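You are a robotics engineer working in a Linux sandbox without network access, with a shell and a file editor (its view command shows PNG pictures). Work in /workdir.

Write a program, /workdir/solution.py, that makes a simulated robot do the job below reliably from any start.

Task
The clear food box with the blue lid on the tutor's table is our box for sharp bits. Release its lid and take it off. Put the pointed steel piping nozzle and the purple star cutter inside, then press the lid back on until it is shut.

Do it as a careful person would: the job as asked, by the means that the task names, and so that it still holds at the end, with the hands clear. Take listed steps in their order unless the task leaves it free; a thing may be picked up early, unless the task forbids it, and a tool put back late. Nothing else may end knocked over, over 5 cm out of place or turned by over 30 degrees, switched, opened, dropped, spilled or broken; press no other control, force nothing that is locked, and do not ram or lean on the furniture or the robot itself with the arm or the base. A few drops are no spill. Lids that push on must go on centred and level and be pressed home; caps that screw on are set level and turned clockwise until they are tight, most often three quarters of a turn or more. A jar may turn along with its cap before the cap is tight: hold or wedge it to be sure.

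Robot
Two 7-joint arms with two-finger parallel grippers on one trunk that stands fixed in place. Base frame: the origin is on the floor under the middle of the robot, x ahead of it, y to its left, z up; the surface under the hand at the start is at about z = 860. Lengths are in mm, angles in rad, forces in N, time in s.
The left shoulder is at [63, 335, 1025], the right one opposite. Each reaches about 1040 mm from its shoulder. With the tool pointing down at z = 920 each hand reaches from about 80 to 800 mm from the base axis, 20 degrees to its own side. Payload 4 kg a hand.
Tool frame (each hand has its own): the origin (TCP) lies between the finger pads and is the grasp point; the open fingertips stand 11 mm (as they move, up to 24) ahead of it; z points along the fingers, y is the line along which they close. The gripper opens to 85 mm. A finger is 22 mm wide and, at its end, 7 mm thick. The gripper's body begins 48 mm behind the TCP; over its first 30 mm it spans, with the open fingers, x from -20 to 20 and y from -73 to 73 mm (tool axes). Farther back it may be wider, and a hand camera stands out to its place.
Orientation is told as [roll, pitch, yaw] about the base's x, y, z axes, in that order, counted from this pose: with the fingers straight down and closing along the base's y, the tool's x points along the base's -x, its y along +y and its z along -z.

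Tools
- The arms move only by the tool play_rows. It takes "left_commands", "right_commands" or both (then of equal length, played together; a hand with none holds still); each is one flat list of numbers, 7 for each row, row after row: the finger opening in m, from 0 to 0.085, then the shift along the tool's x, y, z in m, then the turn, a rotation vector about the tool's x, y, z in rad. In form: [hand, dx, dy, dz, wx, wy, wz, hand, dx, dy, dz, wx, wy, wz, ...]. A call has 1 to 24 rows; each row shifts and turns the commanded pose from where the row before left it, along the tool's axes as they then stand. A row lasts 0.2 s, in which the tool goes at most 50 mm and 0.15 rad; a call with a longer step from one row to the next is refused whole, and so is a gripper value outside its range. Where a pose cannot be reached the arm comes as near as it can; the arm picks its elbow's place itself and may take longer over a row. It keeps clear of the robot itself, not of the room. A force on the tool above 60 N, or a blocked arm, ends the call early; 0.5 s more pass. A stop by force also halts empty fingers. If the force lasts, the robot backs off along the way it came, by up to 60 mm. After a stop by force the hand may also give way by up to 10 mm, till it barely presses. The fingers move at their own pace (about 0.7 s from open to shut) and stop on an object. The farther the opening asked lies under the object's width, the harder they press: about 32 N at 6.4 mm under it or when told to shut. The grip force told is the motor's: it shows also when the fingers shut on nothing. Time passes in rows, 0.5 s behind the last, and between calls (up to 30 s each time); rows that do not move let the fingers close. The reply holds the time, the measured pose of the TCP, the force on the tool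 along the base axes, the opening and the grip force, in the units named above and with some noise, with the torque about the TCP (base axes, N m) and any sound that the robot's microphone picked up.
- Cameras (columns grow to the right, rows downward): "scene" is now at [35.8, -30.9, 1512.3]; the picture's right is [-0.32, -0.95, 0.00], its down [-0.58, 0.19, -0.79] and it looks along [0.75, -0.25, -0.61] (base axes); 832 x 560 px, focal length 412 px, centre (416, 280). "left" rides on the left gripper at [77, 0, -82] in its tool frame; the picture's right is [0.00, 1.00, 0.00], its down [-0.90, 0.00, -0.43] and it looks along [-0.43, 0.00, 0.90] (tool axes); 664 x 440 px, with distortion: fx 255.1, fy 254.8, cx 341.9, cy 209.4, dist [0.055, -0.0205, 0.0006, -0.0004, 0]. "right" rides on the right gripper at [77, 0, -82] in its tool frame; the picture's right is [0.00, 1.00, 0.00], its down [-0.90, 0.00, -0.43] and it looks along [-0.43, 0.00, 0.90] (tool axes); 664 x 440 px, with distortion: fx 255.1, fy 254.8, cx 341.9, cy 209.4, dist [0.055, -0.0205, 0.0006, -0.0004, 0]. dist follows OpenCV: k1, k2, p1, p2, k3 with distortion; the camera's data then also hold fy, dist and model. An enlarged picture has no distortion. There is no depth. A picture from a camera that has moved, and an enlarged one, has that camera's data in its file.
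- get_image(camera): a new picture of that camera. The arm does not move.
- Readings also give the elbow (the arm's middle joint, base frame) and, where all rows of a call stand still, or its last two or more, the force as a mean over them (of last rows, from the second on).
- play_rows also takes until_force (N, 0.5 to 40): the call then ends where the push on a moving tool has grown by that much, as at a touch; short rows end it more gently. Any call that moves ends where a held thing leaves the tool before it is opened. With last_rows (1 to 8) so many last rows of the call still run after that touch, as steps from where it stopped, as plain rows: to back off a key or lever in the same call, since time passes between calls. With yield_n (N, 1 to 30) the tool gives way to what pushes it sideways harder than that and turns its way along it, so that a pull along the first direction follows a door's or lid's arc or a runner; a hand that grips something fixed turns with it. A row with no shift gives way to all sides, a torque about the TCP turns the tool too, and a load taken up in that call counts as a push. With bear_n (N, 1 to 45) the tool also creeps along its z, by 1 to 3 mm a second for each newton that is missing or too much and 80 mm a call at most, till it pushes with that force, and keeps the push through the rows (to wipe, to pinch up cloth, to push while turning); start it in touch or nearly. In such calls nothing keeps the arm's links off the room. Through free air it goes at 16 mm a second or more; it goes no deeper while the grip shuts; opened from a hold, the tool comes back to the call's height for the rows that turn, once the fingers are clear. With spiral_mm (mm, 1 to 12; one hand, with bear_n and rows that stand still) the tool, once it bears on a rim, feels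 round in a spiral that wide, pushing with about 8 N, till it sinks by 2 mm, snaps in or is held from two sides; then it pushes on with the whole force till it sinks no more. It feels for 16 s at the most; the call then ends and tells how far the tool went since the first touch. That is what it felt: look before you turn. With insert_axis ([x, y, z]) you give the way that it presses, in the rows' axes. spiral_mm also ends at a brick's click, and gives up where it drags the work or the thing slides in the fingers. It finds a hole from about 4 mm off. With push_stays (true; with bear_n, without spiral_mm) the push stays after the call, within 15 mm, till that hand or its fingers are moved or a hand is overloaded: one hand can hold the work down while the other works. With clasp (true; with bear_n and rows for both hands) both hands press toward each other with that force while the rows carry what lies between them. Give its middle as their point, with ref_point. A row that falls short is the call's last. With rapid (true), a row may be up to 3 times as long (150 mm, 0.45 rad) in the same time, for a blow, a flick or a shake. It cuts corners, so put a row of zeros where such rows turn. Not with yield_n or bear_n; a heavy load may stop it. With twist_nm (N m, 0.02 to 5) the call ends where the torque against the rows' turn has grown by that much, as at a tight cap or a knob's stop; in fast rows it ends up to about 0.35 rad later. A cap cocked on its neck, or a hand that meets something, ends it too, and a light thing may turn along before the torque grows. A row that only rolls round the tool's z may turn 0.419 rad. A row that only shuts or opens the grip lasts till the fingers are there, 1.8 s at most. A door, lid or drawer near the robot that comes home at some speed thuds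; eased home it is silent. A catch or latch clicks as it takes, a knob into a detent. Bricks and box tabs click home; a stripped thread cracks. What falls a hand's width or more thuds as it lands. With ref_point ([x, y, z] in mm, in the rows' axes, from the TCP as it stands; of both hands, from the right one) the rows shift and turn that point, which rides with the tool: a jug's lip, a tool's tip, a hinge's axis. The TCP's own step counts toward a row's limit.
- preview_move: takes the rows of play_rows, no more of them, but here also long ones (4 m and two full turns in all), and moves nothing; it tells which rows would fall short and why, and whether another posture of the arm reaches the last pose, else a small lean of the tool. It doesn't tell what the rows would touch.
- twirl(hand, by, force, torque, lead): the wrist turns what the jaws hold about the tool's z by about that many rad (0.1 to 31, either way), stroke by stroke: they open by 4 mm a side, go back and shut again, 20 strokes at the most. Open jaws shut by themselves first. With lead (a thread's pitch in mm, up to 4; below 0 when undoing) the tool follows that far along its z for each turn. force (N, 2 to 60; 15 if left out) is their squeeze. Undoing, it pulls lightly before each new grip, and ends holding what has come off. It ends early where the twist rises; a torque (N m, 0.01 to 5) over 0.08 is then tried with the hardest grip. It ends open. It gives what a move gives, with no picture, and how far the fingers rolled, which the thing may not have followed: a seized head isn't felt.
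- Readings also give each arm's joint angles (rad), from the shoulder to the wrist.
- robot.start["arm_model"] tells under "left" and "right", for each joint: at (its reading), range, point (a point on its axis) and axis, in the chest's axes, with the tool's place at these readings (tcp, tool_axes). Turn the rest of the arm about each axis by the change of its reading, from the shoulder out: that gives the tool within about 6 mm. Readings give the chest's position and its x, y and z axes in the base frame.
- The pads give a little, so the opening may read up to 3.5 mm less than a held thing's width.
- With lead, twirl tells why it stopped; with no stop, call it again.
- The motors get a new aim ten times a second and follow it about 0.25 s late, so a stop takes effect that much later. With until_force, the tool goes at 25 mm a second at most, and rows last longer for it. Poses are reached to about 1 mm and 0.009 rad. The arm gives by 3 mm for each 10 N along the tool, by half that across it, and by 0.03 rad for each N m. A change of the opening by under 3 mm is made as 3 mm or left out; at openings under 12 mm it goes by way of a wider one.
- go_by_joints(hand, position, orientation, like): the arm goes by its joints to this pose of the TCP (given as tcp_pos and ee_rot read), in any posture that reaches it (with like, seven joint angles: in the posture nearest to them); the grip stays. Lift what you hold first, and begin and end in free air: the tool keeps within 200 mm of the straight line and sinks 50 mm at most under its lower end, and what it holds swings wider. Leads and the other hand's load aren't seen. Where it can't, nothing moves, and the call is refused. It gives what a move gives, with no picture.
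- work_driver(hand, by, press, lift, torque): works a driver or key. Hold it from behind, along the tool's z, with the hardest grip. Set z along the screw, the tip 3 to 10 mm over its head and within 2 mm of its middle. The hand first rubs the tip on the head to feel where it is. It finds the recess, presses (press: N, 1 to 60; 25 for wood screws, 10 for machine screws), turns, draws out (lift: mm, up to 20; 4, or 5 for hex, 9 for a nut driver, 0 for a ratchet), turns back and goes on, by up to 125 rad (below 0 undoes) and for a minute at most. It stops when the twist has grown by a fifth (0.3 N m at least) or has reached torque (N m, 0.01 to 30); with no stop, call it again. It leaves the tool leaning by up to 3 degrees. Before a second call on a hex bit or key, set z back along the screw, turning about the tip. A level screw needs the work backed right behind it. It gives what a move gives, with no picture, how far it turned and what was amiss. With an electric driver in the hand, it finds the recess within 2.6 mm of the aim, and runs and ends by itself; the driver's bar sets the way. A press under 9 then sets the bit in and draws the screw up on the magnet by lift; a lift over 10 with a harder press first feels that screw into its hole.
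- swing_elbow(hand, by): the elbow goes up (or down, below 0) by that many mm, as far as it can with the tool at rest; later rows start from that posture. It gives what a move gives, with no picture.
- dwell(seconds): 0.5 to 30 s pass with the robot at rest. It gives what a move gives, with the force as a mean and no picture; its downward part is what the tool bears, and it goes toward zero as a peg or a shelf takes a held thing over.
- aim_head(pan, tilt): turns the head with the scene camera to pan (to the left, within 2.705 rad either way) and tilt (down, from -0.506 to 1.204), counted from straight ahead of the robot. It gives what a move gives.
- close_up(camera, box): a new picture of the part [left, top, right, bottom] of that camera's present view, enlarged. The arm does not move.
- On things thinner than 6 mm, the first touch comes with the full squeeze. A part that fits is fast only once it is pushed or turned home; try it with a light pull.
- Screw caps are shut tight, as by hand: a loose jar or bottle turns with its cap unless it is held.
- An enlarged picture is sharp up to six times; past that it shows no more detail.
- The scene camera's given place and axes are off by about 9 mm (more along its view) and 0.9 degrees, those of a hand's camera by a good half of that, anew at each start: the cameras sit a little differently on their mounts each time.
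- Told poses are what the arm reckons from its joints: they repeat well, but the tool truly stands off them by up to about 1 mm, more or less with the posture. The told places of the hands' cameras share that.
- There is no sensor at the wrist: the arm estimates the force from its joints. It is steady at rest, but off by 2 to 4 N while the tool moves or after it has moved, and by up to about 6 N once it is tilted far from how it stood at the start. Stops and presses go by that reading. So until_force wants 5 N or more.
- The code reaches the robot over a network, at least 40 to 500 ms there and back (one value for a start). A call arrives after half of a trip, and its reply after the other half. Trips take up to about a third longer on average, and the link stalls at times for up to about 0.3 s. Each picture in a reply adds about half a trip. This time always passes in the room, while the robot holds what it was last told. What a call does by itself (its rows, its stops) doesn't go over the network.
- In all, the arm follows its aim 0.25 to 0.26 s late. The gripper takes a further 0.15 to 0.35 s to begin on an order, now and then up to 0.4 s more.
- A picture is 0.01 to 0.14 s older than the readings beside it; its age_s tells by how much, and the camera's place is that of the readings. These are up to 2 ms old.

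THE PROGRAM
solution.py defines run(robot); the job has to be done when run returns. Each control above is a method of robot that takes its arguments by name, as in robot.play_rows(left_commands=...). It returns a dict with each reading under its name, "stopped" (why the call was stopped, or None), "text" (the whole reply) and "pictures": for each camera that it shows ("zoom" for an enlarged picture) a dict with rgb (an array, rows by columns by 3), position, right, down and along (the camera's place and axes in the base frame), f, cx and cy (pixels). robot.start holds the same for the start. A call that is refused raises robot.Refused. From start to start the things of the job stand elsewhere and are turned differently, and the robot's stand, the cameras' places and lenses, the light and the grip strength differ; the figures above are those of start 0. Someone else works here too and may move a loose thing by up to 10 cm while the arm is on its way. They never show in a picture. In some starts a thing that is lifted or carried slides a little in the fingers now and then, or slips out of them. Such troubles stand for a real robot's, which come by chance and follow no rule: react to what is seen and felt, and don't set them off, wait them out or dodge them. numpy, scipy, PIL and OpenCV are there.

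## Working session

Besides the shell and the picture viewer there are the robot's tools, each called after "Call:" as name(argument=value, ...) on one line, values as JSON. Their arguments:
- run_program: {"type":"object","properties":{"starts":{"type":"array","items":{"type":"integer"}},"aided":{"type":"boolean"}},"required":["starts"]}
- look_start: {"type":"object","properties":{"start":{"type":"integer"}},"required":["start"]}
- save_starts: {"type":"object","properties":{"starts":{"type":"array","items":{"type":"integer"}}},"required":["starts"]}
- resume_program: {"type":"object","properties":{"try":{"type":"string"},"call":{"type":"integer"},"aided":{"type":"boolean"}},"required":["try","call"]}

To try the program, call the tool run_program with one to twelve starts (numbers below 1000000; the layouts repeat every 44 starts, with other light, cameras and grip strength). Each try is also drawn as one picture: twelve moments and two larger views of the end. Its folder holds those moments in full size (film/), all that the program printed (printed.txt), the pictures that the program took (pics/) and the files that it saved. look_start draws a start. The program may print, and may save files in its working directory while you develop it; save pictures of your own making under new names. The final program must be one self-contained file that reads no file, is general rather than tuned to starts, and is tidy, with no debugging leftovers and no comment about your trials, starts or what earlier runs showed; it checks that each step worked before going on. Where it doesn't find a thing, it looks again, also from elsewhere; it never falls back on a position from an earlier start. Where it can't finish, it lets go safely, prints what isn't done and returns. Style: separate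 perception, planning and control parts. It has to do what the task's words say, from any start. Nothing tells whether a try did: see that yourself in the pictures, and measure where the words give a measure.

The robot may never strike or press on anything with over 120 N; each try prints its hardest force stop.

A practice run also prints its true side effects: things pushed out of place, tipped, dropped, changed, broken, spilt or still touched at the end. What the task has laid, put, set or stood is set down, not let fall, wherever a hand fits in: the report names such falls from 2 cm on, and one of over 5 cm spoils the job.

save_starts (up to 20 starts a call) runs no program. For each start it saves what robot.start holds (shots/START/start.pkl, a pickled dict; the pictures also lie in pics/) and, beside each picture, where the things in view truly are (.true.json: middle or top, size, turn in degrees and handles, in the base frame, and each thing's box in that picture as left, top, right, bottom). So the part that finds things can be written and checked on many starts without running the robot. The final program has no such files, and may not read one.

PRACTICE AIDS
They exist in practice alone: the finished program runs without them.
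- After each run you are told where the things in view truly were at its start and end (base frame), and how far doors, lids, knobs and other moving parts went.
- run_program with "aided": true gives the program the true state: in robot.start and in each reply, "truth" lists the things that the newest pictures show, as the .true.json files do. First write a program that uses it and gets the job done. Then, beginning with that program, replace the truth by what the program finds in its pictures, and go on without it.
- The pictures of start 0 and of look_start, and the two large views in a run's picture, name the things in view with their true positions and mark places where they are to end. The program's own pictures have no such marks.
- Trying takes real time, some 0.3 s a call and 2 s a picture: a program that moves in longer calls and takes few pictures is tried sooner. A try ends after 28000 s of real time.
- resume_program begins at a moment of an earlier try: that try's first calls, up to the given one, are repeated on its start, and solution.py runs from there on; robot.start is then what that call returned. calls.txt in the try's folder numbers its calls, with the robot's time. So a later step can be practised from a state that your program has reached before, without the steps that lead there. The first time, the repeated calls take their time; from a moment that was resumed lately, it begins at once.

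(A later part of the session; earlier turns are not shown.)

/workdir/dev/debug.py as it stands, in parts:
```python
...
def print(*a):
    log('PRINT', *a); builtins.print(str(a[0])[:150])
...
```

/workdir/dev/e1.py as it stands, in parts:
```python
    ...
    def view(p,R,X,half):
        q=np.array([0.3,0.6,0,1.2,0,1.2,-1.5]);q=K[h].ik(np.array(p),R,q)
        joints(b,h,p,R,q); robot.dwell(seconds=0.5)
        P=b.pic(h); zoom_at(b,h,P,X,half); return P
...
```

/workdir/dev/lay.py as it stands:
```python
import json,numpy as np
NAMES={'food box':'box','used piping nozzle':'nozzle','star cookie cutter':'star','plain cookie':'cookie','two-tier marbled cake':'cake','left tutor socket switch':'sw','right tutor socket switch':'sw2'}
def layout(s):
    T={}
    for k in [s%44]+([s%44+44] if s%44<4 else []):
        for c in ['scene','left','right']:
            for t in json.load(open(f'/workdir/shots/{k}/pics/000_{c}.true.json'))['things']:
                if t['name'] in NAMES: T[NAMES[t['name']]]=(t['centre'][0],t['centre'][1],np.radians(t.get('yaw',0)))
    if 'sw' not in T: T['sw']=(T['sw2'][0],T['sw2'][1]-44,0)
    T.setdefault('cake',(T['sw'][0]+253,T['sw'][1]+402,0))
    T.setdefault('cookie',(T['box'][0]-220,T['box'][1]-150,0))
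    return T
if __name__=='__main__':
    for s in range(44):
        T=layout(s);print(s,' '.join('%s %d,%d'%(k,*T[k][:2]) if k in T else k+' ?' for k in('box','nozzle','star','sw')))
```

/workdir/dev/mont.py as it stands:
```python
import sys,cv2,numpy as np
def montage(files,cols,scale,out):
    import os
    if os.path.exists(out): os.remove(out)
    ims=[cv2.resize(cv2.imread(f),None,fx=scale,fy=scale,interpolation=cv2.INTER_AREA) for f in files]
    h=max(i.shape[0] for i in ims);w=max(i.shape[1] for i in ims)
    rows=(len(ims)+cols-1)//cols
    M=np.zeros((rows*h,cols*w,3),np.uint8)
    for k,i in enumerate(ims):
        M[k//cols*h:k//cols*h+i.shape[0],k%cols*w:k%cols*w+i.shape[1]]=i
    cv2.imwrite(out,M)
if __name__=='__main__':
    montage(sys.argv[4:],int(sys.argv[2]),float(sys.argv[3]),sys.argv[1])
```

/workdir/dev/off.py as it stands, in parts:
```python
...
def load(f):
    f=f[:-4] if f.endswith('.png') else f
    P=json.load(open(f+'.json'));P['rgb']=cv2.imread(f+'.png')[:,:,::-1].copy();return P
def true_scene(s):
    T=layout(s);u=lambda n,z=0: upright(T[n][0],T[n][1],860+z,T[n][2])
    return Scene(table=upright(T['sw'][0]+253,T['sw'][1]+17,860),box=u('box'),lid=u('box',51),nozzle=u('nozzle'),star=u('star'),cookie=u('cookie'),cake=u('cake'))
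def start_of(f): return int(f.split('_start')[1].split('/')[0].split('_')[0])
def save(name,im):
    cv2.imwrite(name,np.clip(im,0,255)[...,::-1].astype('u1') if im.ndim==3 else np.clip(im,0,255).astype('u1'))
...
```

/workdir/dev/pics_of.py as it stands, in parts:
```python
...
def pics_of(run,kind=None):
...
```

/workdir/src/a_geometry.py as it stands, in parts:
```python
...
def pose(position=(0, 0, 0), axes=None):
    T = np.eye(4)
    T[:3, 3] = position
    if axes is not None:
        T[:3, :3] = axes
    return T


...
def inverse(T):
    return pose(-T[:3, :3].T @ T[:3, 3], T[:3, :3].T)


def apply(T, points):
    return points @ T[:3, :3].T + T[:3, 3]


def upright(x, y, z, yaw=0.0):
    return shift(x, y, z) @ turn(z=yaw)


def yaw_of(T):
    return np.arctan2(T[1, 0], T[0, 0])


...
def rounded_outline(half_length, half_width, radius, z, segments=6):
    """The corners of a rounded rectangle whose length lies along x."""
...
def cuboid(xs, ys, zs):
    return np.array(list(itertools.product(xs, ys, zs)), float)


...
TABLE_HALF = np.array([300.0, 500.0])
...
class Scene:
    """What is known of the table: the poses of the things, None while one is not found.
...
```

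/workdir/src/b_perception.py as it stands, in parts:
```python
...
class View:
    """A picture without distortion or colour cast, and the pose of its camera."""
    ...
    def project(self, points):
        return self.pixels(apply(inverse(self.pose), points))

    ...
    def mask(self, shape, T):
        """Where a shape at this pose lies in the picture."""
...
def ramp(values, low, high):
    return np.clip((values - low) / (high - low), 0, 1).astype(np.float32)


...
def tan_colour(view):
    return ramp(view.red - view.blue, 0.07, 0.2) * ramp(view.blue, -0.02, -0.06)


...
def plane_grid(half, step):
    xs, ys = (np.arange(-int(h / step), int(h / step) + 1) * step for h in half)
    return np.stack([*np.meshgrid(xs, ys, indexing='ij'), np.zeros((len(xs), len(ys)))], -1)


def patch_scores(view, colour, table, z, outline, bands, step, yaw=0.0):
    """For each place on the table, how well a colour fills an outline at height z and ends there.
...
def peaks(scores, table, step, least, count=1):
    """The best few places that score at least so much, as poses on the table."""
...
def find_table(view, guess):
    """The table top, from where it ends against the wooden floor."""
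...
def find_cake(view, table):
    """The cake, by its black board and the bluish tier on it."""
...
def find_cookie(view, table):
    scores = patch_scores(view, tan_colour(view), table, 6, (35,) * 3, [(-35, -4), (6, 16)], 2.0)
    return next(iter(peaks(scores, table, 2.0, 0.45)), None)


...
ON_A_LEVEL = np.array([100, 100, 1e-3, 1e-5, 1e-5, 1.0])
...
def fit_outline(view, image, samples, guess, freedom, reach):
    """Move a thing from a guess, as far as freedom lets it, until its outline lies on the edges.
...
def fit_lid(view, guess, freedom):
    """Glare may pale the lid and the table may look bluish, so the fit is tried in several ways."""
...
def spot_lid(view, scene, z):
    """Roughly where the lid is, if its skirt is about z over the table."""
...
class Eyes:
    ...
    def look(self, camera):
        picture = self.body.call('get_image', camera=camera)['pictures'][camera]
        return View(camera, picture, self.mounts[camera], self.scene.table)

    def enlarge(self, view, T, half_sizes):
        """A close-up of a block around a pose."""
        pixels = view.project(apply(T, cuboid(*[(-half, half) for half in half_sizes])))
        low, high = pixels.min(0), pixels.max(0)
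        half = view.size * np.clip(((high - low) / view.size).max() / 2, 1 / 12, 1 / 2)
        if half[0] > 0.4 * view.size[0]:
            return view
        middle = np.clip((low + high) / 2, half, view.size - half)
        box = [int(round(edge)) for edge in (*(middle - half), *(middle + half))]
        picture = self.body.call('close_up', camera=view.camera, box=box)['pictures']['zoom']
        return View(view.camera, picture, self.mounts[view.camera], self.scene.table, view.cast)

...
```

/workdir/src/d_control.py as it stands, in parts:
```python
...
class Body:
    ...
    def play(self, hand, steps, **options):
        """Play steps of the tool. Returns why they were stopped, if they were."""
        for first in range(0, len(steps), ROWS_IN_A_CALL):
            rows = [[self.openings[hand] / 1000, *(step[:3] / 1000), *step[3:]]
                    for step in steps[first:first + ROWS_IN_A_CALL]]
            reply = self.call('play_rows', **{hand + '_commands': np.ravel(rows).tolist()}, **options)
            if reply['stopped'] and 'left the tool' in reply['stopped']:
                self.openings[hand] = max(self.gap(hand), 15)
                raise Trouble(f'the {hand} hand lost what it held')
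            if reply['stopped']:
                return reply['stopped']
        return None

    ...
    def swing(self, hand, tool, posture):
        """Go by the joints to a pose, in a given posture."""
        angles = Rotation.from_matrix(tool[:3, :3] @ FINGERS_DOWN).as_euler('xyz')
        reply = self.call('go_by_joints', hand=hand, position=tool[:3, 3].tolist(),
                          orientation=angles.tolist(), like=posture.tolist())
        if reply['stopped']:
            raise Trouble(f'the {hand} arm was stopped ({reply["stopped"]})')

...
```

View /tmp/m.png

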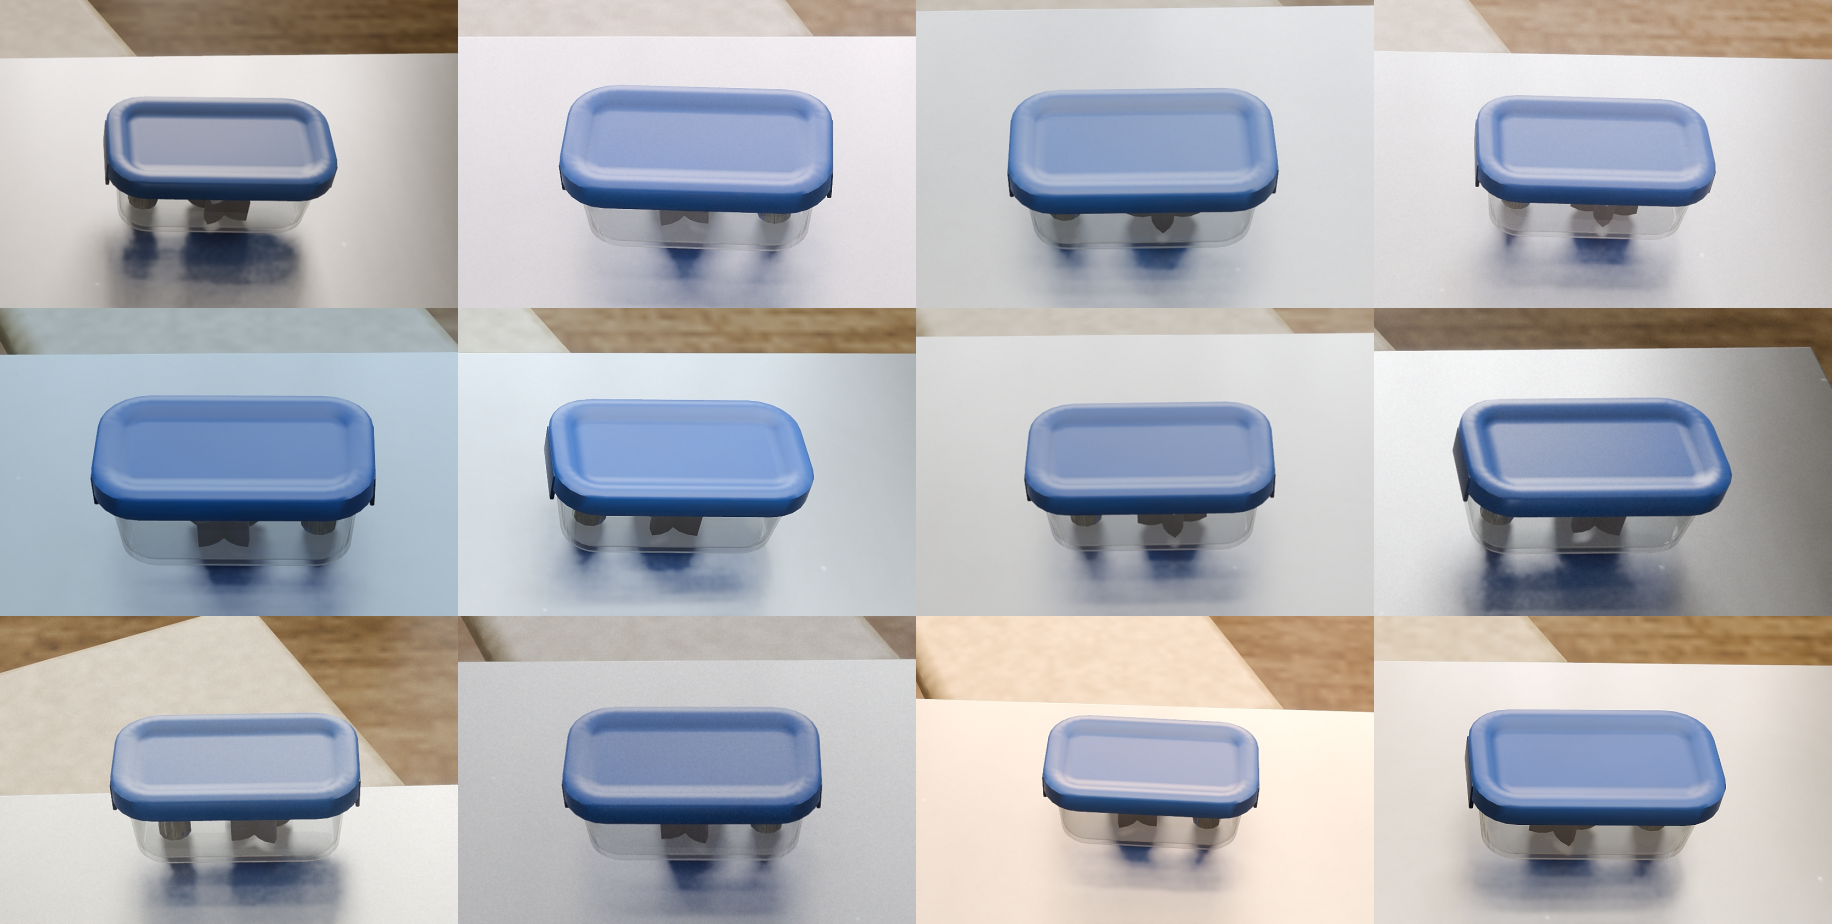

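View /workdir/runs/082_start5008/film.png

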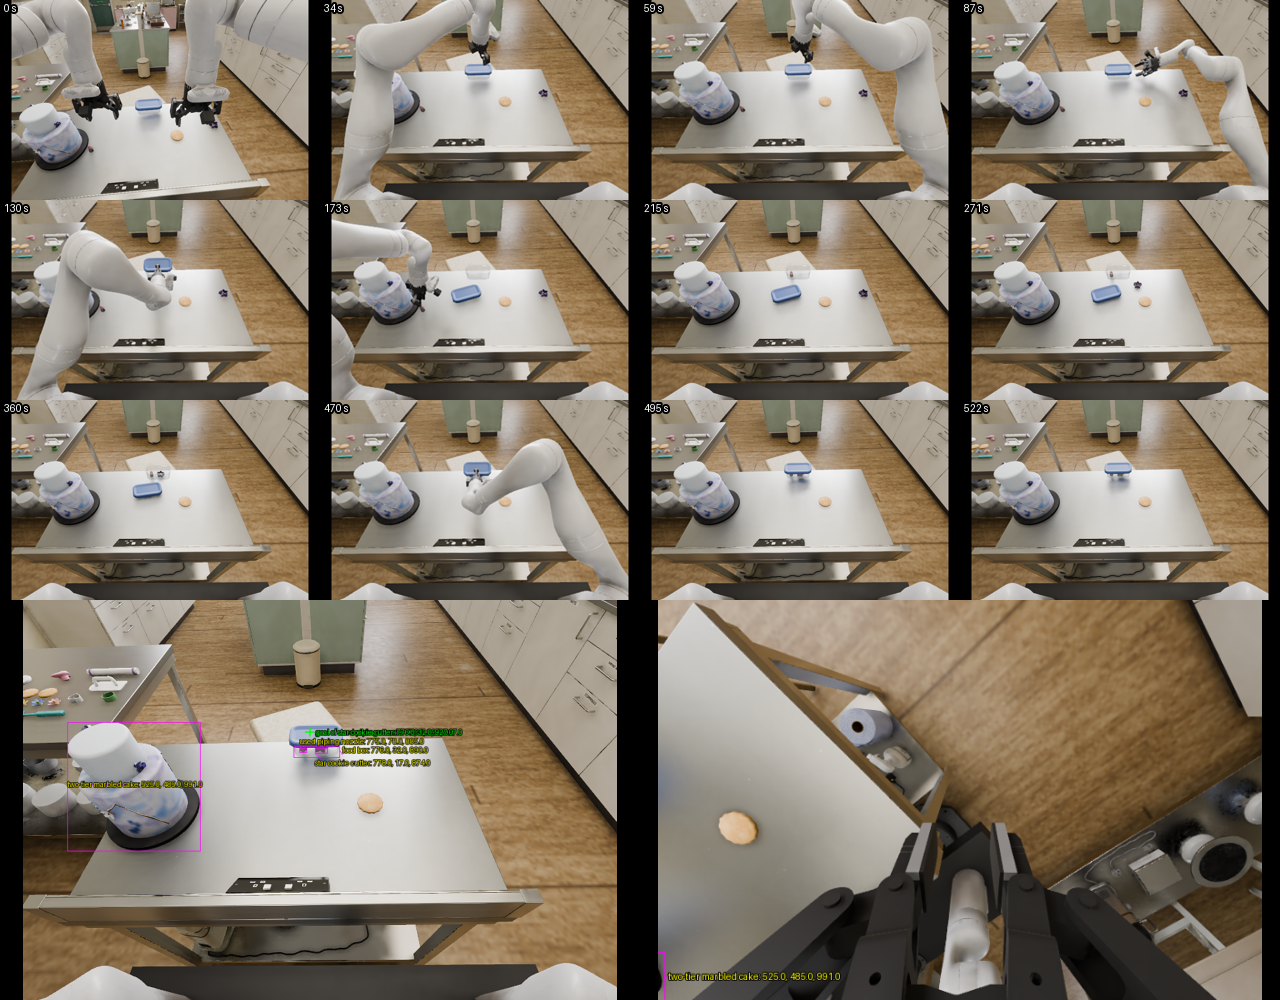

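```bash
cd /workdir && ls runs/082_start5010; for s in 5007 5008 5010 5011; do echo "== $s"; cat runs/082_start$s/printed.txt; done; tr '\n' ';' < runs/082_start5010/calls.txt | sed 's/go_by_joints/J/g;s/play_rows/P/g;s/get_image/I/g;s/close_up/Z/g;s/ s / /g' | cut -c1500-; echo; ls runs/082_start5010/pics/*.png | sed 's#.*/##' | sort -n | tail -120 | tr '\n' ' '
```

```text
calls.txt
film
film.png
pics
printed.txt
solution.py
== 5007
Trouble: the left hand lost what it held.
Trouble: the left hand lost what it held.
Done: both sharp bits are in the shut box.
== 5008
Trouble: the right hand lost what it held.
Trouble: the left fingers shut to 0 mm instead of 52.
Trouble: the left hand lost what it held.
Trouble: the lid has swung in the fingers.
Trouble while letting go: the right hand lost what it held.
Done: both sharp bits are in the shut box.
== 5010
Trouble: the right fingers shut to 0 mm instead of 21.
Done: both sharp bits are in the shut box.
== 5011
Trouble: the right hand lost what it held.
Done: both sharp bits are in the shut box.
 254.3 P;139 255.5 P;140 259.8 P;141 260.1 I;142 260.8 Z;143 261.9 Z;144 265.3 J;145 267.7 J;146 268.0 I;147 268.8 Z;148 269.2 Z;149 269.9 Z;150 273.3 P;151 276.2 J;152 278.8 J;153 279.0 I;154 279.7 Z;155 282.5 P;156 285.8 J;157 286.0 I;158 286.7 Z;159 288.9 P;160 289.8 P;161 291.4 P;162 294.9 P;163 296.4 P;164 299.8 P;165 300.9 P;166 303.7 J;167 306.4 J;168 306.6 I;169 307.4 Z;170 307.8 Z;171 308.6 Z;172 316.4 P;173 319.4 J;174 319.6 I;175 320.3 Z;176 322.6 P;177 324.6 P;178 328.5 P;179 329.9 P;180 335.2 P;181 336.8 P;182 338.9 P;183 341.9 J;184 342.1 I;185 342.9 Z;186 343.3 Z;187 344.1 Z;188 347.0 P;189 349.8 J;190 352.4 J;191 352.7 I;192 353.4 Z;193 356.0 P;194 358.3 J;195 360.7 J;196 360.9 I;197 361.6 Z;198 363.8 P;199 364.7 P;200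 366.0 P;201 369.6 P;202 370.9 P;203 372.3 P;204 372.5 I;205 374.5 P;206 378.4 P;207 378.6 I;208 380.2 P;209 381.1 P;210 383.5 P;211 385.8 P;212 387.9 P;213 388.2 I;214 393.9 P;215 395.5 P;216 395.7 I;217 396.9 P;218 398.0 P;219 399.3 P;220 401.4 P;221 403.4 P;222 406.6 J;223 409.7 J;224 409.9 I;225 410.7 Z;226 412.6 P;227 416.4 J;228 416.7 I;229 417.4 Z;230 418.5 P;231 419.6 J;232 419.8 I;233 420.5 Z;234 422.6 P;235 424.5 P;236 429.3 P;237 430.8 P;238 432.7 P;239 436.5 J;240 436.7 I;241 437.5 Z;

000_left.png 000_right.png 000_scene.png 007_scene.png 008_scene.png 009_zoom.png 014_left.png 015_zoom.png 018_left.png 019_zoom.png 021_left.png 024_left.png 030_right.png 031_zoom.png 034_right.png 035_zoom.png 038_right.png 041_right.png 043_scene.png 044_zoom.png 046_scene.png 047_scene.png 048_zoom.png 049_zoom.png 050_zoom.png 053_right.png 054_zoom.png 056_right.png 057_zoom.png 068_left.png 069_zoom.png 090_left.png 106_scene.png 107_zoom.png 108_zoom.png 109_zoom.png 110_zoom.png 111_zoom.png 116_right.png 117_zoom.png 119_right.png 120_zoom.png 128_right.png 129_zoom.png 137_right.png 138_zoom.png 139_zoom.png 142_scene.png 143_zoom.png 144_zoom.png 145_zoom.png 146_zoom.png 149_right.png 150_zoom.png 152_right.png 154_zoom.png 161_right.png 162_zoom.png 170_right.png 171_zoom.png 172_zoom.png 175_scene.png 176_zoom.png 177_zoom.png 178_zoom.png 182_right.png 183_zoom.png 187_right.png 188_zoom.png 199_scene.png 200_zoom.png 201_zoom.png 202_zoom.png 205_right.png 206_zoom.png 217_scene.png 218_zoom.png 219_zoom.png 220_zoom.png 224_right.png 225_zoom.png 230_right.png 231_zoom.png 238_right.png 241_right.png 248_right.png 251_right.png 260_scene.png 261_zoom.png 264_right.png 265_zoom.png 268_right.png 269_zoom.png 277_scene.png 278_zoom.png 
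```

View /workdir/runs/082_start5010/film.png

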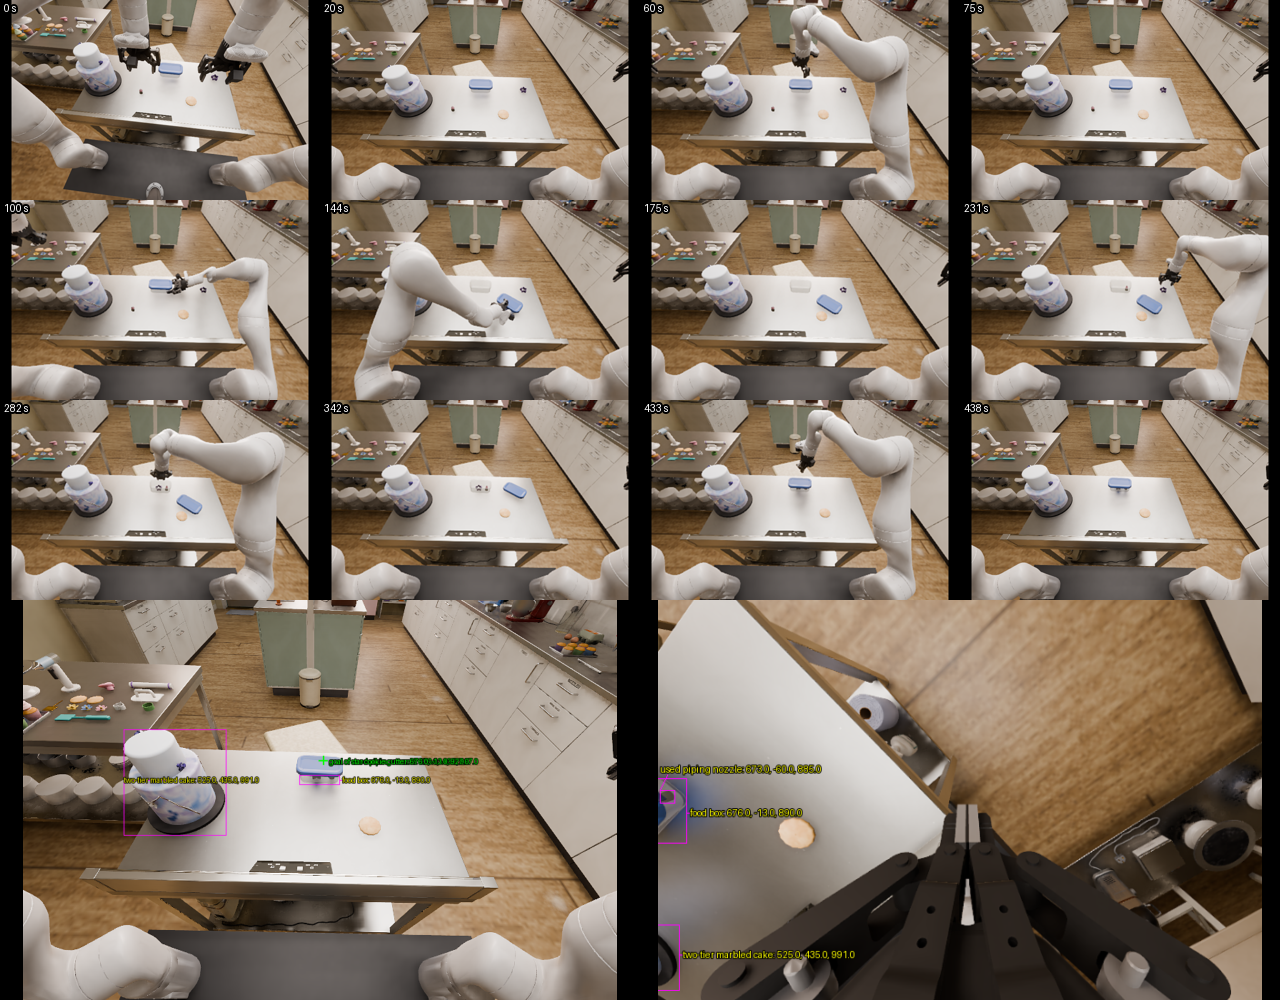

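```bash
cd /workdir && P=runs/082_start5010/pics; ./py dev/mont.py /tmp/m.png 3 0.75 $P/175_scene.png $P/187_right.png $P/188_zoom.png $P/199_scene.png $P/205_right.png $P/217_scene.png
```

```text
(no output)
```

View /tmp/m.png

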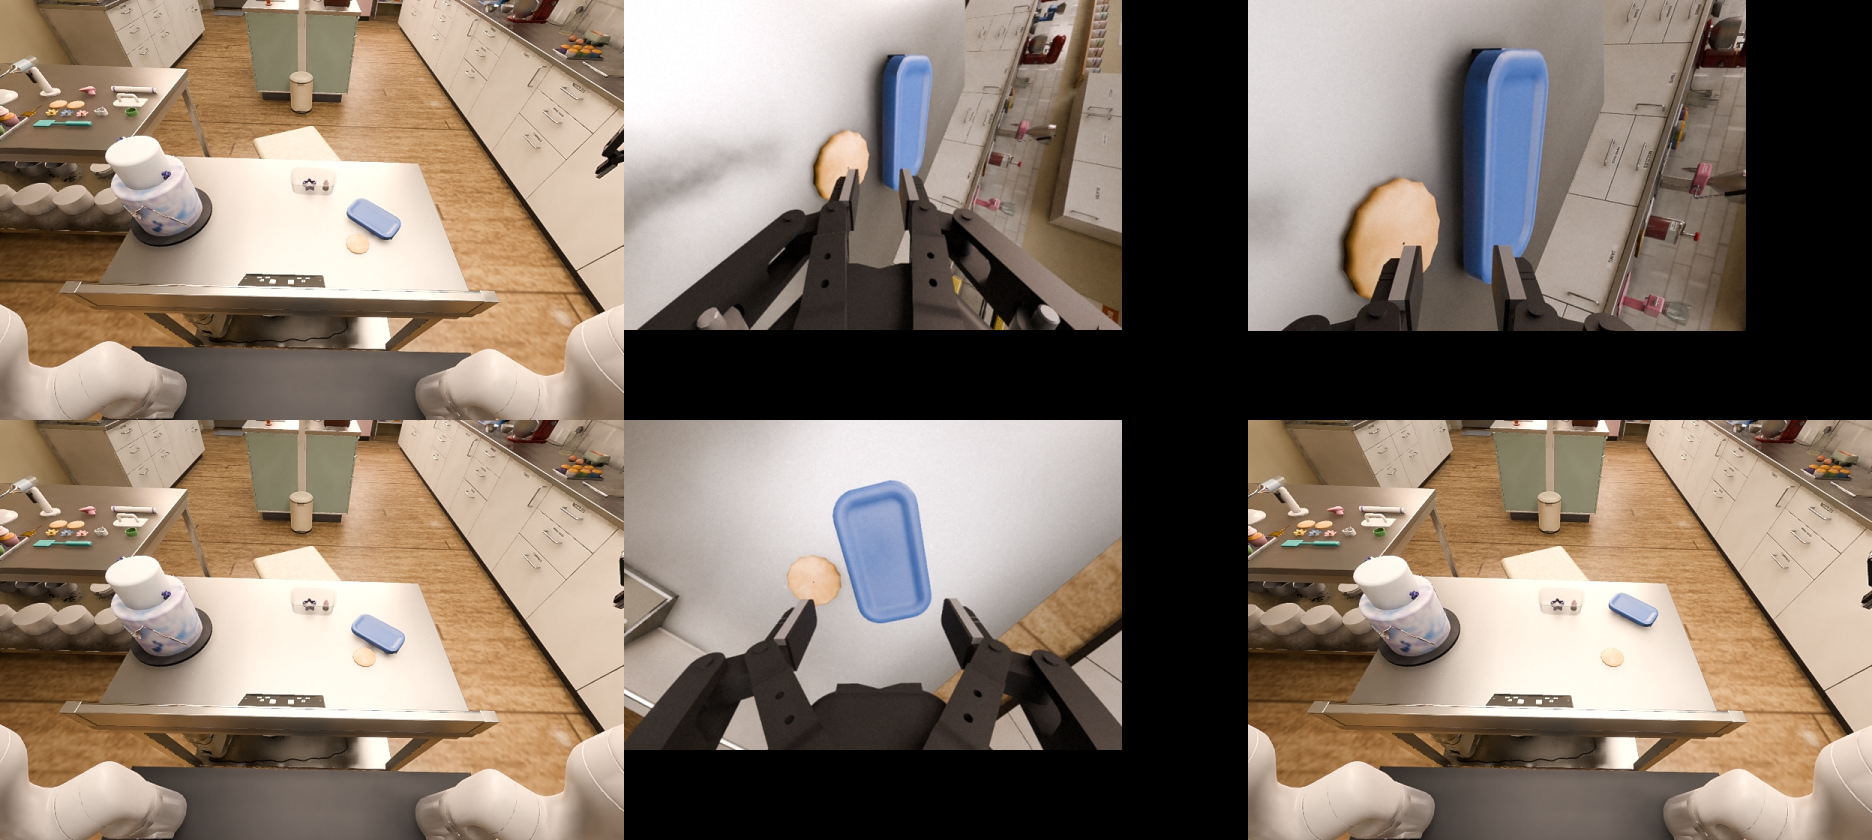

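```bash
cd /workdir && cat > dev/t_cookie.py <<'EOF'
from off import *
run='runs/082_start5010'
table=upright(570,0,860)
table=find_table(View('scene',load(run+'/pics/046_scene'),np.eye(4),table),table); print(table[:3,3],yaw_of(table))
sc=Scene(table=table)
for f in sorted(glob.glob(run+'/pics/*_scene.png'))[1:]:
    v=View('scene',load(f),np.eye(4),table); sc.cake=find_cake(v,table)
    c=find_cookie(v,table); l=spot_lid(v,sc,10)
    l=fit_lid(v,l,ON_A_LEVEL).pose if l is not None else None
    print(f[-13:],c[:2,3] if c is not None else None,l[:2,3],np.degrees(yaw_of(l)).round(),apply(inverse(l),c[:3,3])[:2])
for f in ('187_right','205_right'):
    v=View('right',load(run+'/pics/'+f),np.eye(4),table)
    c=find_cookie(v,table); l=spot_lid(v,sc,10); l=fit_lid(v,l,ON_A_LEVEL).pose
    print(f,c[:2,3] if c is not None else None,l[:2,3],np.degrees(yaw_of(l)).round(),c is not None and apply(inverse(l),c[:3,3])[:2])
    print('cookie truth in lid',apply(inverse(l),np.array([443,-170,860.])))
EOF
./py dev/t_cookie.py
```

```text
[508.77  87.75 860.  ] -0.04363323129985824Traceback (most recent call last):
  File "/workdir/dev/t_cookie.py", line 10, in <module>
    print(f[-13:],c[:2,3] if c is not None else None,l[:2,3],np.degrees(yaw_of(l)).round(),apply(inverse(l),c[:3,3])[:2])
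                                                                                                            ~^^^^^^
TypeError: 'NoneType' object is not subscriptable
```

```bash
cd /workdir && sed -i 's/,apply(inverse(l),c\[:3,3\])\[:2\])$/,c is not None and apply(inverse(l),c[:3,3])[:2], patch_scores(v, tan_colour(v), table, 6, (35,) * 3, [(-35, -4), (6, 16)], 2.0).max(),v.cast)/' dev/t_cookie.py && ./py dev/t_cookie.py
```

```text
[508.77  87.75 860.  ] -0.04363323129985824
007_scene.png None [689.47  -3.81] 88.0 False 0.44884688 [1.07 1.   0.94]
008_scene.png None [689.44  -3.8 ] 88.0 False 0.44828898 [1.07 1.   0.94]
043_scene.png None [689.41  -3.51] 88.0 False 0.44848773 [1.07 1.   0.94]
046_scene.png None [689.39  -3.85] 88.0 False 0.44879642 [1.07 1.   0.94]
047_scene.png None [689.35  -3.78] 88.0 False 0.4483149 [1.07 1.   0.94]
106_scene.png None [ 503.92 -195.73] 48.0 False 0.44988304 [1.08 1.   0.93]
142_scene.png None [ 504.06 -195.73] 48.0 False 0.44869184 [1.08 1.   0.93]
175_scene.png None [ 504.04 -195.7 ] 48.0 False 0.44888446 [1.08 1.   0.93]
199_scene.png [ 436.01 -157.31] [ 517.82 -208.01] 51.0 [-12.25  95.46] 0.47618496 [1.08 1.   0.93]
217_scene.png None [ 624.07 -254.33] 45.0 False 0.44911328 [1.08 1.   0.93]
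260_scene.png None [700.64   2.2 ] 85.0 False 0.44876114 [1.07 1.   0.94]
277_scene.png None [702.49   3.48] 86.0 False 0.44855806 [1.07 1.   0.94]
187_right [ 436.45 -147.31] [ 526.65 -201.15] 50.0 [-16.18 103.8 ]
cookie truth in lid [-29.45  84.27 -10.  ]
205_right [ 465.2 -176.6] [ 546.68 -219.63] 53.0 [-15.03  90.92]
cookie truth in lid [-23.21 112.58 -10.  ]
```

```bash
cd /workdir && cat dev/lay.py | head -30; cat > dev/t_cookie2.py <<'EOF'
from off import *
from pics_of import *
runs={}
for f in sorted(glob.glob('runs/*/meta.pkl')): runs[f.split('start')[1]]=f[:-9]
E=[]
for s,run in runs.items():
    M=pickle.load(open(run+'/meta.pkl','rb'))
    M=[m for m in M if not np.allclose(m['mount'],np.eye(4)) and m['camera']=='scene']
    if not M: continue
    T=layout(int(s.split('/')[0])); m=M[0]; c=m['scene']['cookie']; k=m['scene']['cake']
    e=None if c is None else np.linalg.norm(c[:2,3]-T['cookie'][:2]); ek=None if k is None else np.linalg.norm(k[:2,3]-T['cake'][:2])
    E.append((e,ek))
    if e is None or e>6 or ek is None or ek>12: print(run,e,ek)
print(len(E),np.percentile([e[0] for e in E if e[0] is not None],[50,90,99]),np.percentile([e[1] for e in E if e[1] is not None],[50,90,99]))
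EOF
./py dev/t_cookie2.py
```

```text
import json,numpy as np
NAMES={'food box':'box','used piping nozzle':'nozzle','star cookie cutter':'star','plain cookie':'cookie','two-tier marbled cake':'cake','left tutor socket switch':'sw','right tutor socket switch':'sw2'}
def layout(s):
    T={}
    for k in [s%44]+([s%44+44] if s%44<4 else []):
        for c in ['scene','left','right']:
            for t in json.load(open(f'/workdir/shots/{k}/pics/000_{c}.true.json'))['things']:
                if t['name'] in NAMES: T[NAMES[t['name']]]=(t['centre'][0],t['centre'][1],np.radians(t.get('yaw',0)))
    if 'sw' not in T: T['sw']=(T['sw2'][0],T['sw2'][1]-44,0)
    T.setdefault('cake',(T['sw'][0]+253,T['sw'][1]+402,0))
    T.setdefault('cookie',(T['box'][0]-220,T['box'][1]-150,0))
    return T
if __name__=='__main__':
    for s in range(44):
        T=layout(s);print(s,' '.join('%s %d,%d'%(k,*T[k][:2]) if k in T else k+' ?' for k in('box','nozzle','star','sw')))
runs/030_start3 15.633464936392436 18.864904830135206
runs/031_start7 7.051431237727391 15.49862018407242
runs/031_start10 7.381829259090451 12.350593646379865
runs/032_start11 16.2078200050523 18.148956243648563
runs/031_start12 2.0 12.206555615733702
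runs/031_start5 8.608898491109086 13.26789514730235
runs/031_start9 9.525845013837086 11.765695146013961
runs/032_start13 7.0702348657462055 21.063990473663782
runs/034_start14 17.46612647100171 18.898184261595826
runs/034_start15 13.0 8.54400374531753
runs/034_start16 11.180339887498949 12.041594578792296
runs/032_start17 13.436301268259752 7.445881037705211
runs/032_start18 6.1461484196536516 13.113814409062837
runs/034_start19 7.922841127999254 8.912213498195413
runs/034_start20 6.324555320336759 12.206555615733702
runs/034_start21 6.233052131149936 17.869151162495434
runs/035_start22 7.32049992505528 15.132450819282472
runs/035_start23 6.059022325730485 13.31200911848664
runs/035_start24 5.465382661987645 15.937221511007225
runs/035_start25 6.082762530298219 16.1245154965971
runs/035_start26 3.532835202292239 14.771251539715557
runs/035_start27 13.475336054484293 11.504811262917848
runs/035_start29 6.685470647158585 14.528097515514142
runs/037_start30 6.971606521331759 10.356449835380875
runs/035_start31 0.9848086626116002 14.41860117418133
runs/035_start32 7.669756416543516 10.487170534847067
runs/037_start33 15.264875257089031 19.77339242919436
runs/038_start34 6.509898336954087 6.607288326721835
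runs/037_start35 3.6973489574384057 12.741923630020395
runs/039_start36 9.0 3.4779557560575007
runs/037_start37 11.180339887498949 12.649110640673518
runs/037_start38 5.349432494286802 15.636748014099062
runs/037_start39 13.849524185969832 13.852777415576808
runs/037_start40 7.860170982024949 7.074744702899995
runs/037_start41 5.350000160725301 18.179897993548217
runs/037_start42 7.3105349791385 12.631831144853933
runs/038_start43 7.484875308516247 2.7472590564746406
runs/039_start88 9.492092505116748 3.0705483417661803
runs/045_start89 11.794160520020522 2.2426744221715933
runs/039_start90 13.63854702008447 6.726042922165536
runs/039_start91 6.111254194224159 2.6988093237858717
runs/039_start93 8.776553988137206 5.694656151090208
runs/039_start95 9.027806276194427 4.562840749346626
runs/041_start96 9.308131647638719 3.589271696924306
runs/039_start98 7.0710678118654755 1.8197684003842662
runs/045_start100 7.602106009749859 8.070609908974673
runs/041_start102 6.70380891941704 10.715935312040166
runs/041_start99 12.729813005325681 3.407271251982853
runs/042_start105 7.280109889280518 3.0746034798965085
runs/048_start107 11.49008657187522 12.120595652683708
runs/042_start109 7.197983388629457 5.477712873864269
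runs/060_start110 7.210695476338418 4.2513467517682715
runs/042_start111 7.380841361385103 4.612885574640396
runs/042_start112 8.656050986888339 3.711336045130228
runs/042_start113 8.69468542488248 3.6244141865977717
runs/050_start116 9.18459054448027 5.817148411039901
runs/050_start117 6.79313001029132 1.931911892900133
runs/050_start118 9.256643272742622 4.995448023690419
runs/051_start120 9.304999644757219 0.9408420530633492
runs/051_start124 9.395268501797002 7.917159004325858
runs/051_start125 9.778351754388831 2.445423780265069
runs/051_start126 11.0 2.0706822666830162
runs/051_start127 7.0642379515801625 2.178126140982042
runs/051_start129 8.272164862998707 3.8082019976006003
runs/051_start130 8.005467597026703 2.730617187002743
runs/052_start131 10.0 3.036091426490881
runs/052_start132 8.100350716416926 4.616858762916965
runs/052_start133 10.61107927236974 2.13523387467619
runs/052_start134 6.082762530298219 2.0375725829974467
runs/052_start137 11.278905466750844 7.6814488510986845
runs/052_start138 6.324555320336759 2.177612881078972
runs/052_start139 10.128244188708107 4.6701188573209045
runs/052_start142 14.801827872005962 9.523074646769714
runs/066_start456789 7.911770504329019 5.238730185747715
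runs/060_start88888 14.245941011192956 5.458209694406286
runs/070_start2008 10.795008821864966 11.571627890352696
runs/070_start2000 7.72007547370315 4.0140767738359004
runs/070_start2002 6.946720265743169 8.842380161826874
runs/070_start2005 11.447838857259915 11.995404823479868
runs/070_start2006 9.494718975572116 1.2950971932675757
runs/077_start2009 10.887762029653967 2.4442895436071597
runs/070_start2010 6.581371872791126 0.5961587220037571
runs/071_start3002 7.010749549184179 2.2885710688037535
runs/071_start3004 16.205022600267036 16.056561921666393
runs/071_start3005 10.039810506506042 1.461270409105954
runs/071_start3007 6.894189154860701 1.3121517048517195
runs/071_start3008 6.574568573573931 1.6307051855094852
runs/071_start3011 7.655191850789743 9.44017714031996
runs/080_start4000 9.877337575909385 7.8262393333694735
runs/080_start4001 12.112483984638564 7.142249166707663
runs/080_start4002 7.0370383793504265 6.159813541641593
runs/080_start4003 11.045361017187261 4.646389787407393
runs/080_start4004 7.390362145342455 3.0527845910244884
runs/081_start4005 8.54400374531753 4.4201673612349275
runs/080_start4006 9.502791042087738 2.656644769897787
runs/080_start4007 11.647862142006153 19.63949516626192
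runs/080_start4009 9.072359162522854 1.1434035700389602
runs/080_start4010 10.877031660104016 3.7394713617413937
runs/080_start4011 13.59471144602407 9.412922861282942
128 [ 7.35 12.81 16.21] [ 4.95 15.24 19.74]
```

```bash
cd /workdir && cat > dev/cookie_set.py <<'EOF'
from off import *
from pics_of import *
runs={}
for f in sorted(glob.glob('runs/*/meta.pkl')):
    if int(f[5:8])>=39 and len(glob.glob(f[:-8]+'pics/*_scene.png'))>5: runs.setdefault(f.split('start')[1],f[:-9])
S=[]
for s,run in runs.items():
    try: P=[(m,w) for m,w,z in pics_of(run) if m['camera']=='scene' and m['kind'] in('icing','star') and not np.allclose(m['mount'],np.eye(4))]
    except Exception as e: continue
    if not P: continue
    m,w=P[0]; S.append(dict(run=run,file=w,mount=m['mount'],table=m['scene']['table'],truth=np.array(layout(int(s.split('/')[0]))['cookie'][:2]),cal=True))
for run in sorted(glob.glob('runs/05[45]_*')+glob.glob('runs/063_*')+glob.glob('runs/082_*')):
    f=sorted(glob.glob(run+'/pics/0[45]*_scene.png'))
    if len(f)<3: continue
    f=f[2]; s=start_of(run); T=true_scene(s)
    S.append(dict(run=run,file=f,mount=np.eye(4),table=T.table,truth=T.cookie[:2,3],cal=False))
pickle.dump(S,open('/tmp/cookies.pkl','wb')); print(len(S))
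tiles=[]
for r in S:
    v=View('scene',load(r['file']),r['mount'],r['table'])
    sc=patch_scores(v, tan_colour(v), r['table'], 6, (35,) * 3, [(-35, -4), (6, 16)], 2.0)
    g=apply(r['table'],plane_grid(TABLE_HALF+100,2.0)); near=np.linalg.norm(g[...,:2]-r['truth'],axis=-1)<45
    r['here'],r['else']=sc[near].max(),sc[~near].max()
    p=v.project(np.r_[r['truth'],866]).round().astype(int); sl=np.s_[max(p[1]-30,0):p[1]+30,max(p[0]-30,0):p[0]+30]
    r['tile']=np.hstack([cv2.resize(x,(120,120),interpolation=cv2.INTER_NEAREST) for x in (v.rgb[sl],np.dstack([tan_colour(v)[sl]*255]*3))])
S.sort(key=lambda r:r['here'])
print([(r['run'][5:],round(float(r['here']),2),round(float(r['else']),2)) for r in S[:16]])
print('else',np.percentile([r['else'] for r in S],[50,90,100]))
T=[r['tile'] for r in S[:16]+S[-8:]]
save('/tmp/m.png',np.vstack([np.hstack(T[i:i+6]) for i in range(0,24,6)]))
EOF
./py dev/cookie_set.py
```

```text
139
[('054_start1061', 0.24, 0.56), ('082_start5010', 0.41, 0.5), ('071_start3002', 0.5, 0.48), ('051_start126', 0.58, 0.47), ('055_start71111', 0.6, 0.45), ('055_start123456', 0.62, 0.5), ('039_start97', 0.66, 0.41), ('039_start93', 0.69, 0.52), ('055_start45023', 0.72, 0.55), ('050_start118', 0.73, 0.48), ('052_start131', 0.73, 0.53), ('054_start1041', 0.74, 0.48), ('080_start4010', 0.74, 0.49), ('054_start1011', 0.74, 0.54), ('054_start1057', 0.77, 0.47), ('052_start133', 0.77, 0.53)]
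else [0.49 0.55 0.65]
```

View /tmp/m.png

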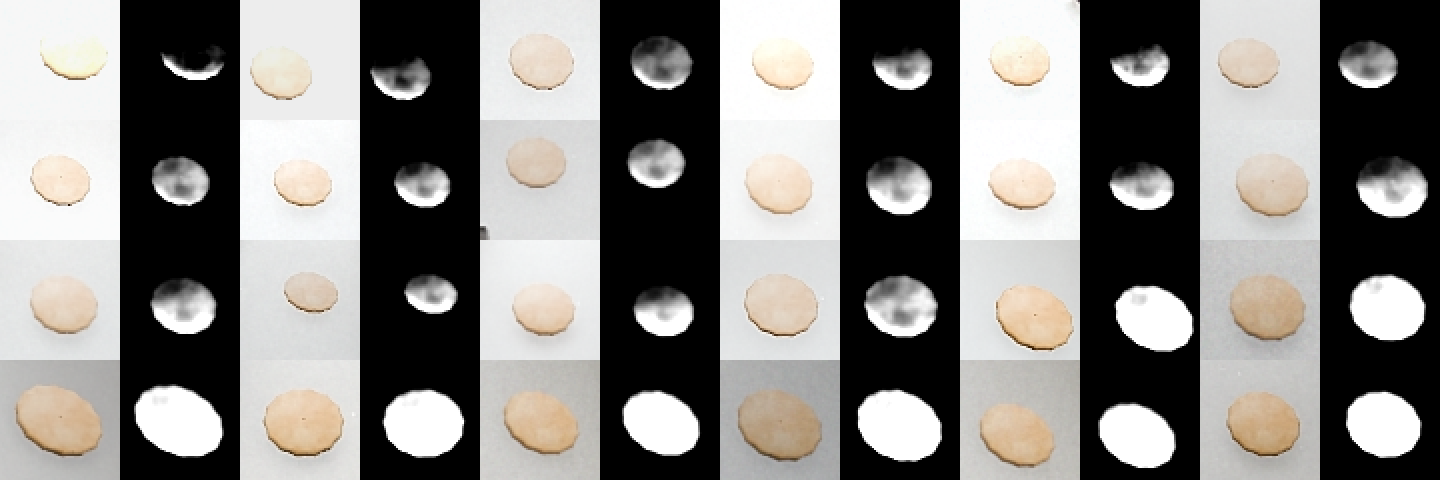

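```bash
cd /workdir && cat > dev/t_cookie3.py <<'EOF'
from off import *
S=pickle.load(open('/tmp/cookies.pkl','rb'))
def tan2(view): return ramp(view.red - view.blue, 0.04, 0.12) * ramp(view.blue, -0.005, -0.035)
COOKIE=[np.vstack([rounded_outline(34,34,34,z) for z in (0,7)])]
E=[];F=[]
for r in S:
    v=View('scene',load(r['file']),r['mount'],r['table']); table=r['table']
    top=v.mask([cuboid(*[(-h,h) for h in TABLE_HALF-25],[0])],table)
    sc=patch_scores(v, tan2(v)*top, table, 6, (35,) * 3, [(-35, -4), (6, 16)], 2.0)
    g=apply(table,plane_grid(TABLE_HALF+100,2.0)); near=np.linalg.norm(g[...,:2]-r['truth'],axis=-1)<70
    r['here'],r['else']=sc[near].max(),sc[~near].max()
    rough=peaks(sc,table,2.0,0.1)[0]
    s=fit_outline(v,100*np.tanh((v.red-v.blue)/0.15),partial(outline_samples,v,COOKIE),rough,ON_A_LEVEL,10.0)
    if r['cal']: E.append(rough[:2,3]-r['truth']); F.append(s.pose[:2,3]-r['truth'])
    r['sup']=s.support
S.sort(key=lambda r:r['here'])
print([(r['run'][5:],round(float(r['here']),2),round(float(r['else']),2),round(r['sup'],2)) for r in S[:6]])
print('else',np.percentile([r['else'] for r in S],[50,90,100]),'sup',np.percentile([r['sup'] for r in S],[0,10,50]))
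for X in (E,F):
    X=np.array(X); print(X.mean(0),X.std(0),np.percentile(np.linalg.norm(X,axis=1),[50,90,100]))
EOF
./py dev/t_cookie3.py; python3 -c "
import json
for t in json.load(open('/workdir/shots/0/pics/000_scene.true.json'))['things']:
    if 'cookie' in t['name'] or 'cake' in t['name']: print(t)"
```

```text
[('054_start1061', 0.44, 0.52, np.float64(0.18)), ('082_start5010', 0.77, 0.52, np.float64(0.81)), ('055_start71111', 0.86, 0.52, np.float64(0.71)), ('051_start126', 0.87, 0.41, np.float64(0.68)), ('052_start167', 0.89, 0.42, np.float64(0.44)), ('080_start4007', 0.9, 0.52, np.float64(0.39))]
else [0.51 0.54 0.7 ] sup [0.18 0.49 0.6 ]
[-3.45 -0.09] [2.8  2.83] [ 4.    8.08 11.39]
[-2.46 -2.47] [2.5  2.55] [ 4.17  7.18 12.65]
{'name': 'star cookie cutter', 'centre': [698.0, -157.0, 870.0], 'size': [50.0, 52.0, 20.0], 'yaw': -133.0, 'tilt': 0, 'foot_top_z': [860.0, 880.0], 'box': [365, 314, 388, 336]}
{'name': 'plain cookie', 'centre': [460.0, -165.0, 864.0], 'size': [70.0, 70.0, 8.0], 'yaw': 90.0, 'tilt': 0, 'foot_top_z': [860.0, 868.0], 'box': [393, 395, 433, 431]}
{'name': 'two-tier marbled cake', 'centre': [575.0, 385.0, 991.0], 'size': [244.0, 244.0, 262.0], 'yaw': 90.0, 'tilt': 0, 'foot_top_z': [860.0, 1122.0], 'box': [0, 302, 165, 515]}
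```

```bash
cd /workdir && cat > dev/t_cookie4.py <<'EOF'
from off import *
S=pickle.load(open('/tmp/cookies.pkl','rb'))
def tan2(view): return ramp(view.red - view.blue, 0.04, 0.12) * ramp(view.blue, -0.005, -0.035)
L=[];tiles=[]
for r in S[::6]+[r for r in S if '1061' in r['run']]:
    v=View('scene',load(r['file']),r['mount'],r['table']); table=r['table']
    top=v.mask([cuboid(*[(-h,h) for h in TABLE_HALF-25],[0])],table)
    sc=patch_scores(v, tan2(v)*top, table, 6, (35,) * 3, [(-35, -4), (6, 16)], 2.0)
    G=plane_grid(TABLE_HALF+100,2.0); g=apply(table,G); near=np.linalg.norm(g[...,:2]-r['truth'],axis=-1)<70
    s2=np.where(near,0,sc); print(G.reshape(-1,3)[s2.argmax()][:2],s2.max().round(2),end=' | ')
    tiles.append(np.hstack([v.rgb,np.dstack([tan2(v)*(100+155*top)]*3)]))
save('/tmp/m.png',np.vstack([tiles[0],tiles[-1]]))
EOF
./py dev/t_cookie4.py
```

```text
[-248.  440.] 0.51 | [-250.  442.] 0.52 | [-146.  444.] 0.53 | [-250.  440.] 0.52 | [-248.  442.] 0.52 | [-108.  444.] 0.53 | [-216.   82.] 0.51 | [-250.  442.] 0.44 | [-248.  442.] 0.51 | [-246.  -62.] 0.52 | [-248.  442.] 0.52 | [-220.   92.] 0.51 | [-98. 442.] 0.56 | [-250.  440.] 0.51 | [-250.  442.] 0.51 | [-240.  102.] 0.51 | [-112.  444.] 0.53 | [-250.  442.] 0.41 | [-254. -440.] 0.7 | [-248.  442.] 0.51 | [-242.   82.] 0.52 | [-222.   80.] 0.45 | [-254.  442.] 0.46 | [-236.  -80.] 0.56 | [-250.  442.] 0.52 | 
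```

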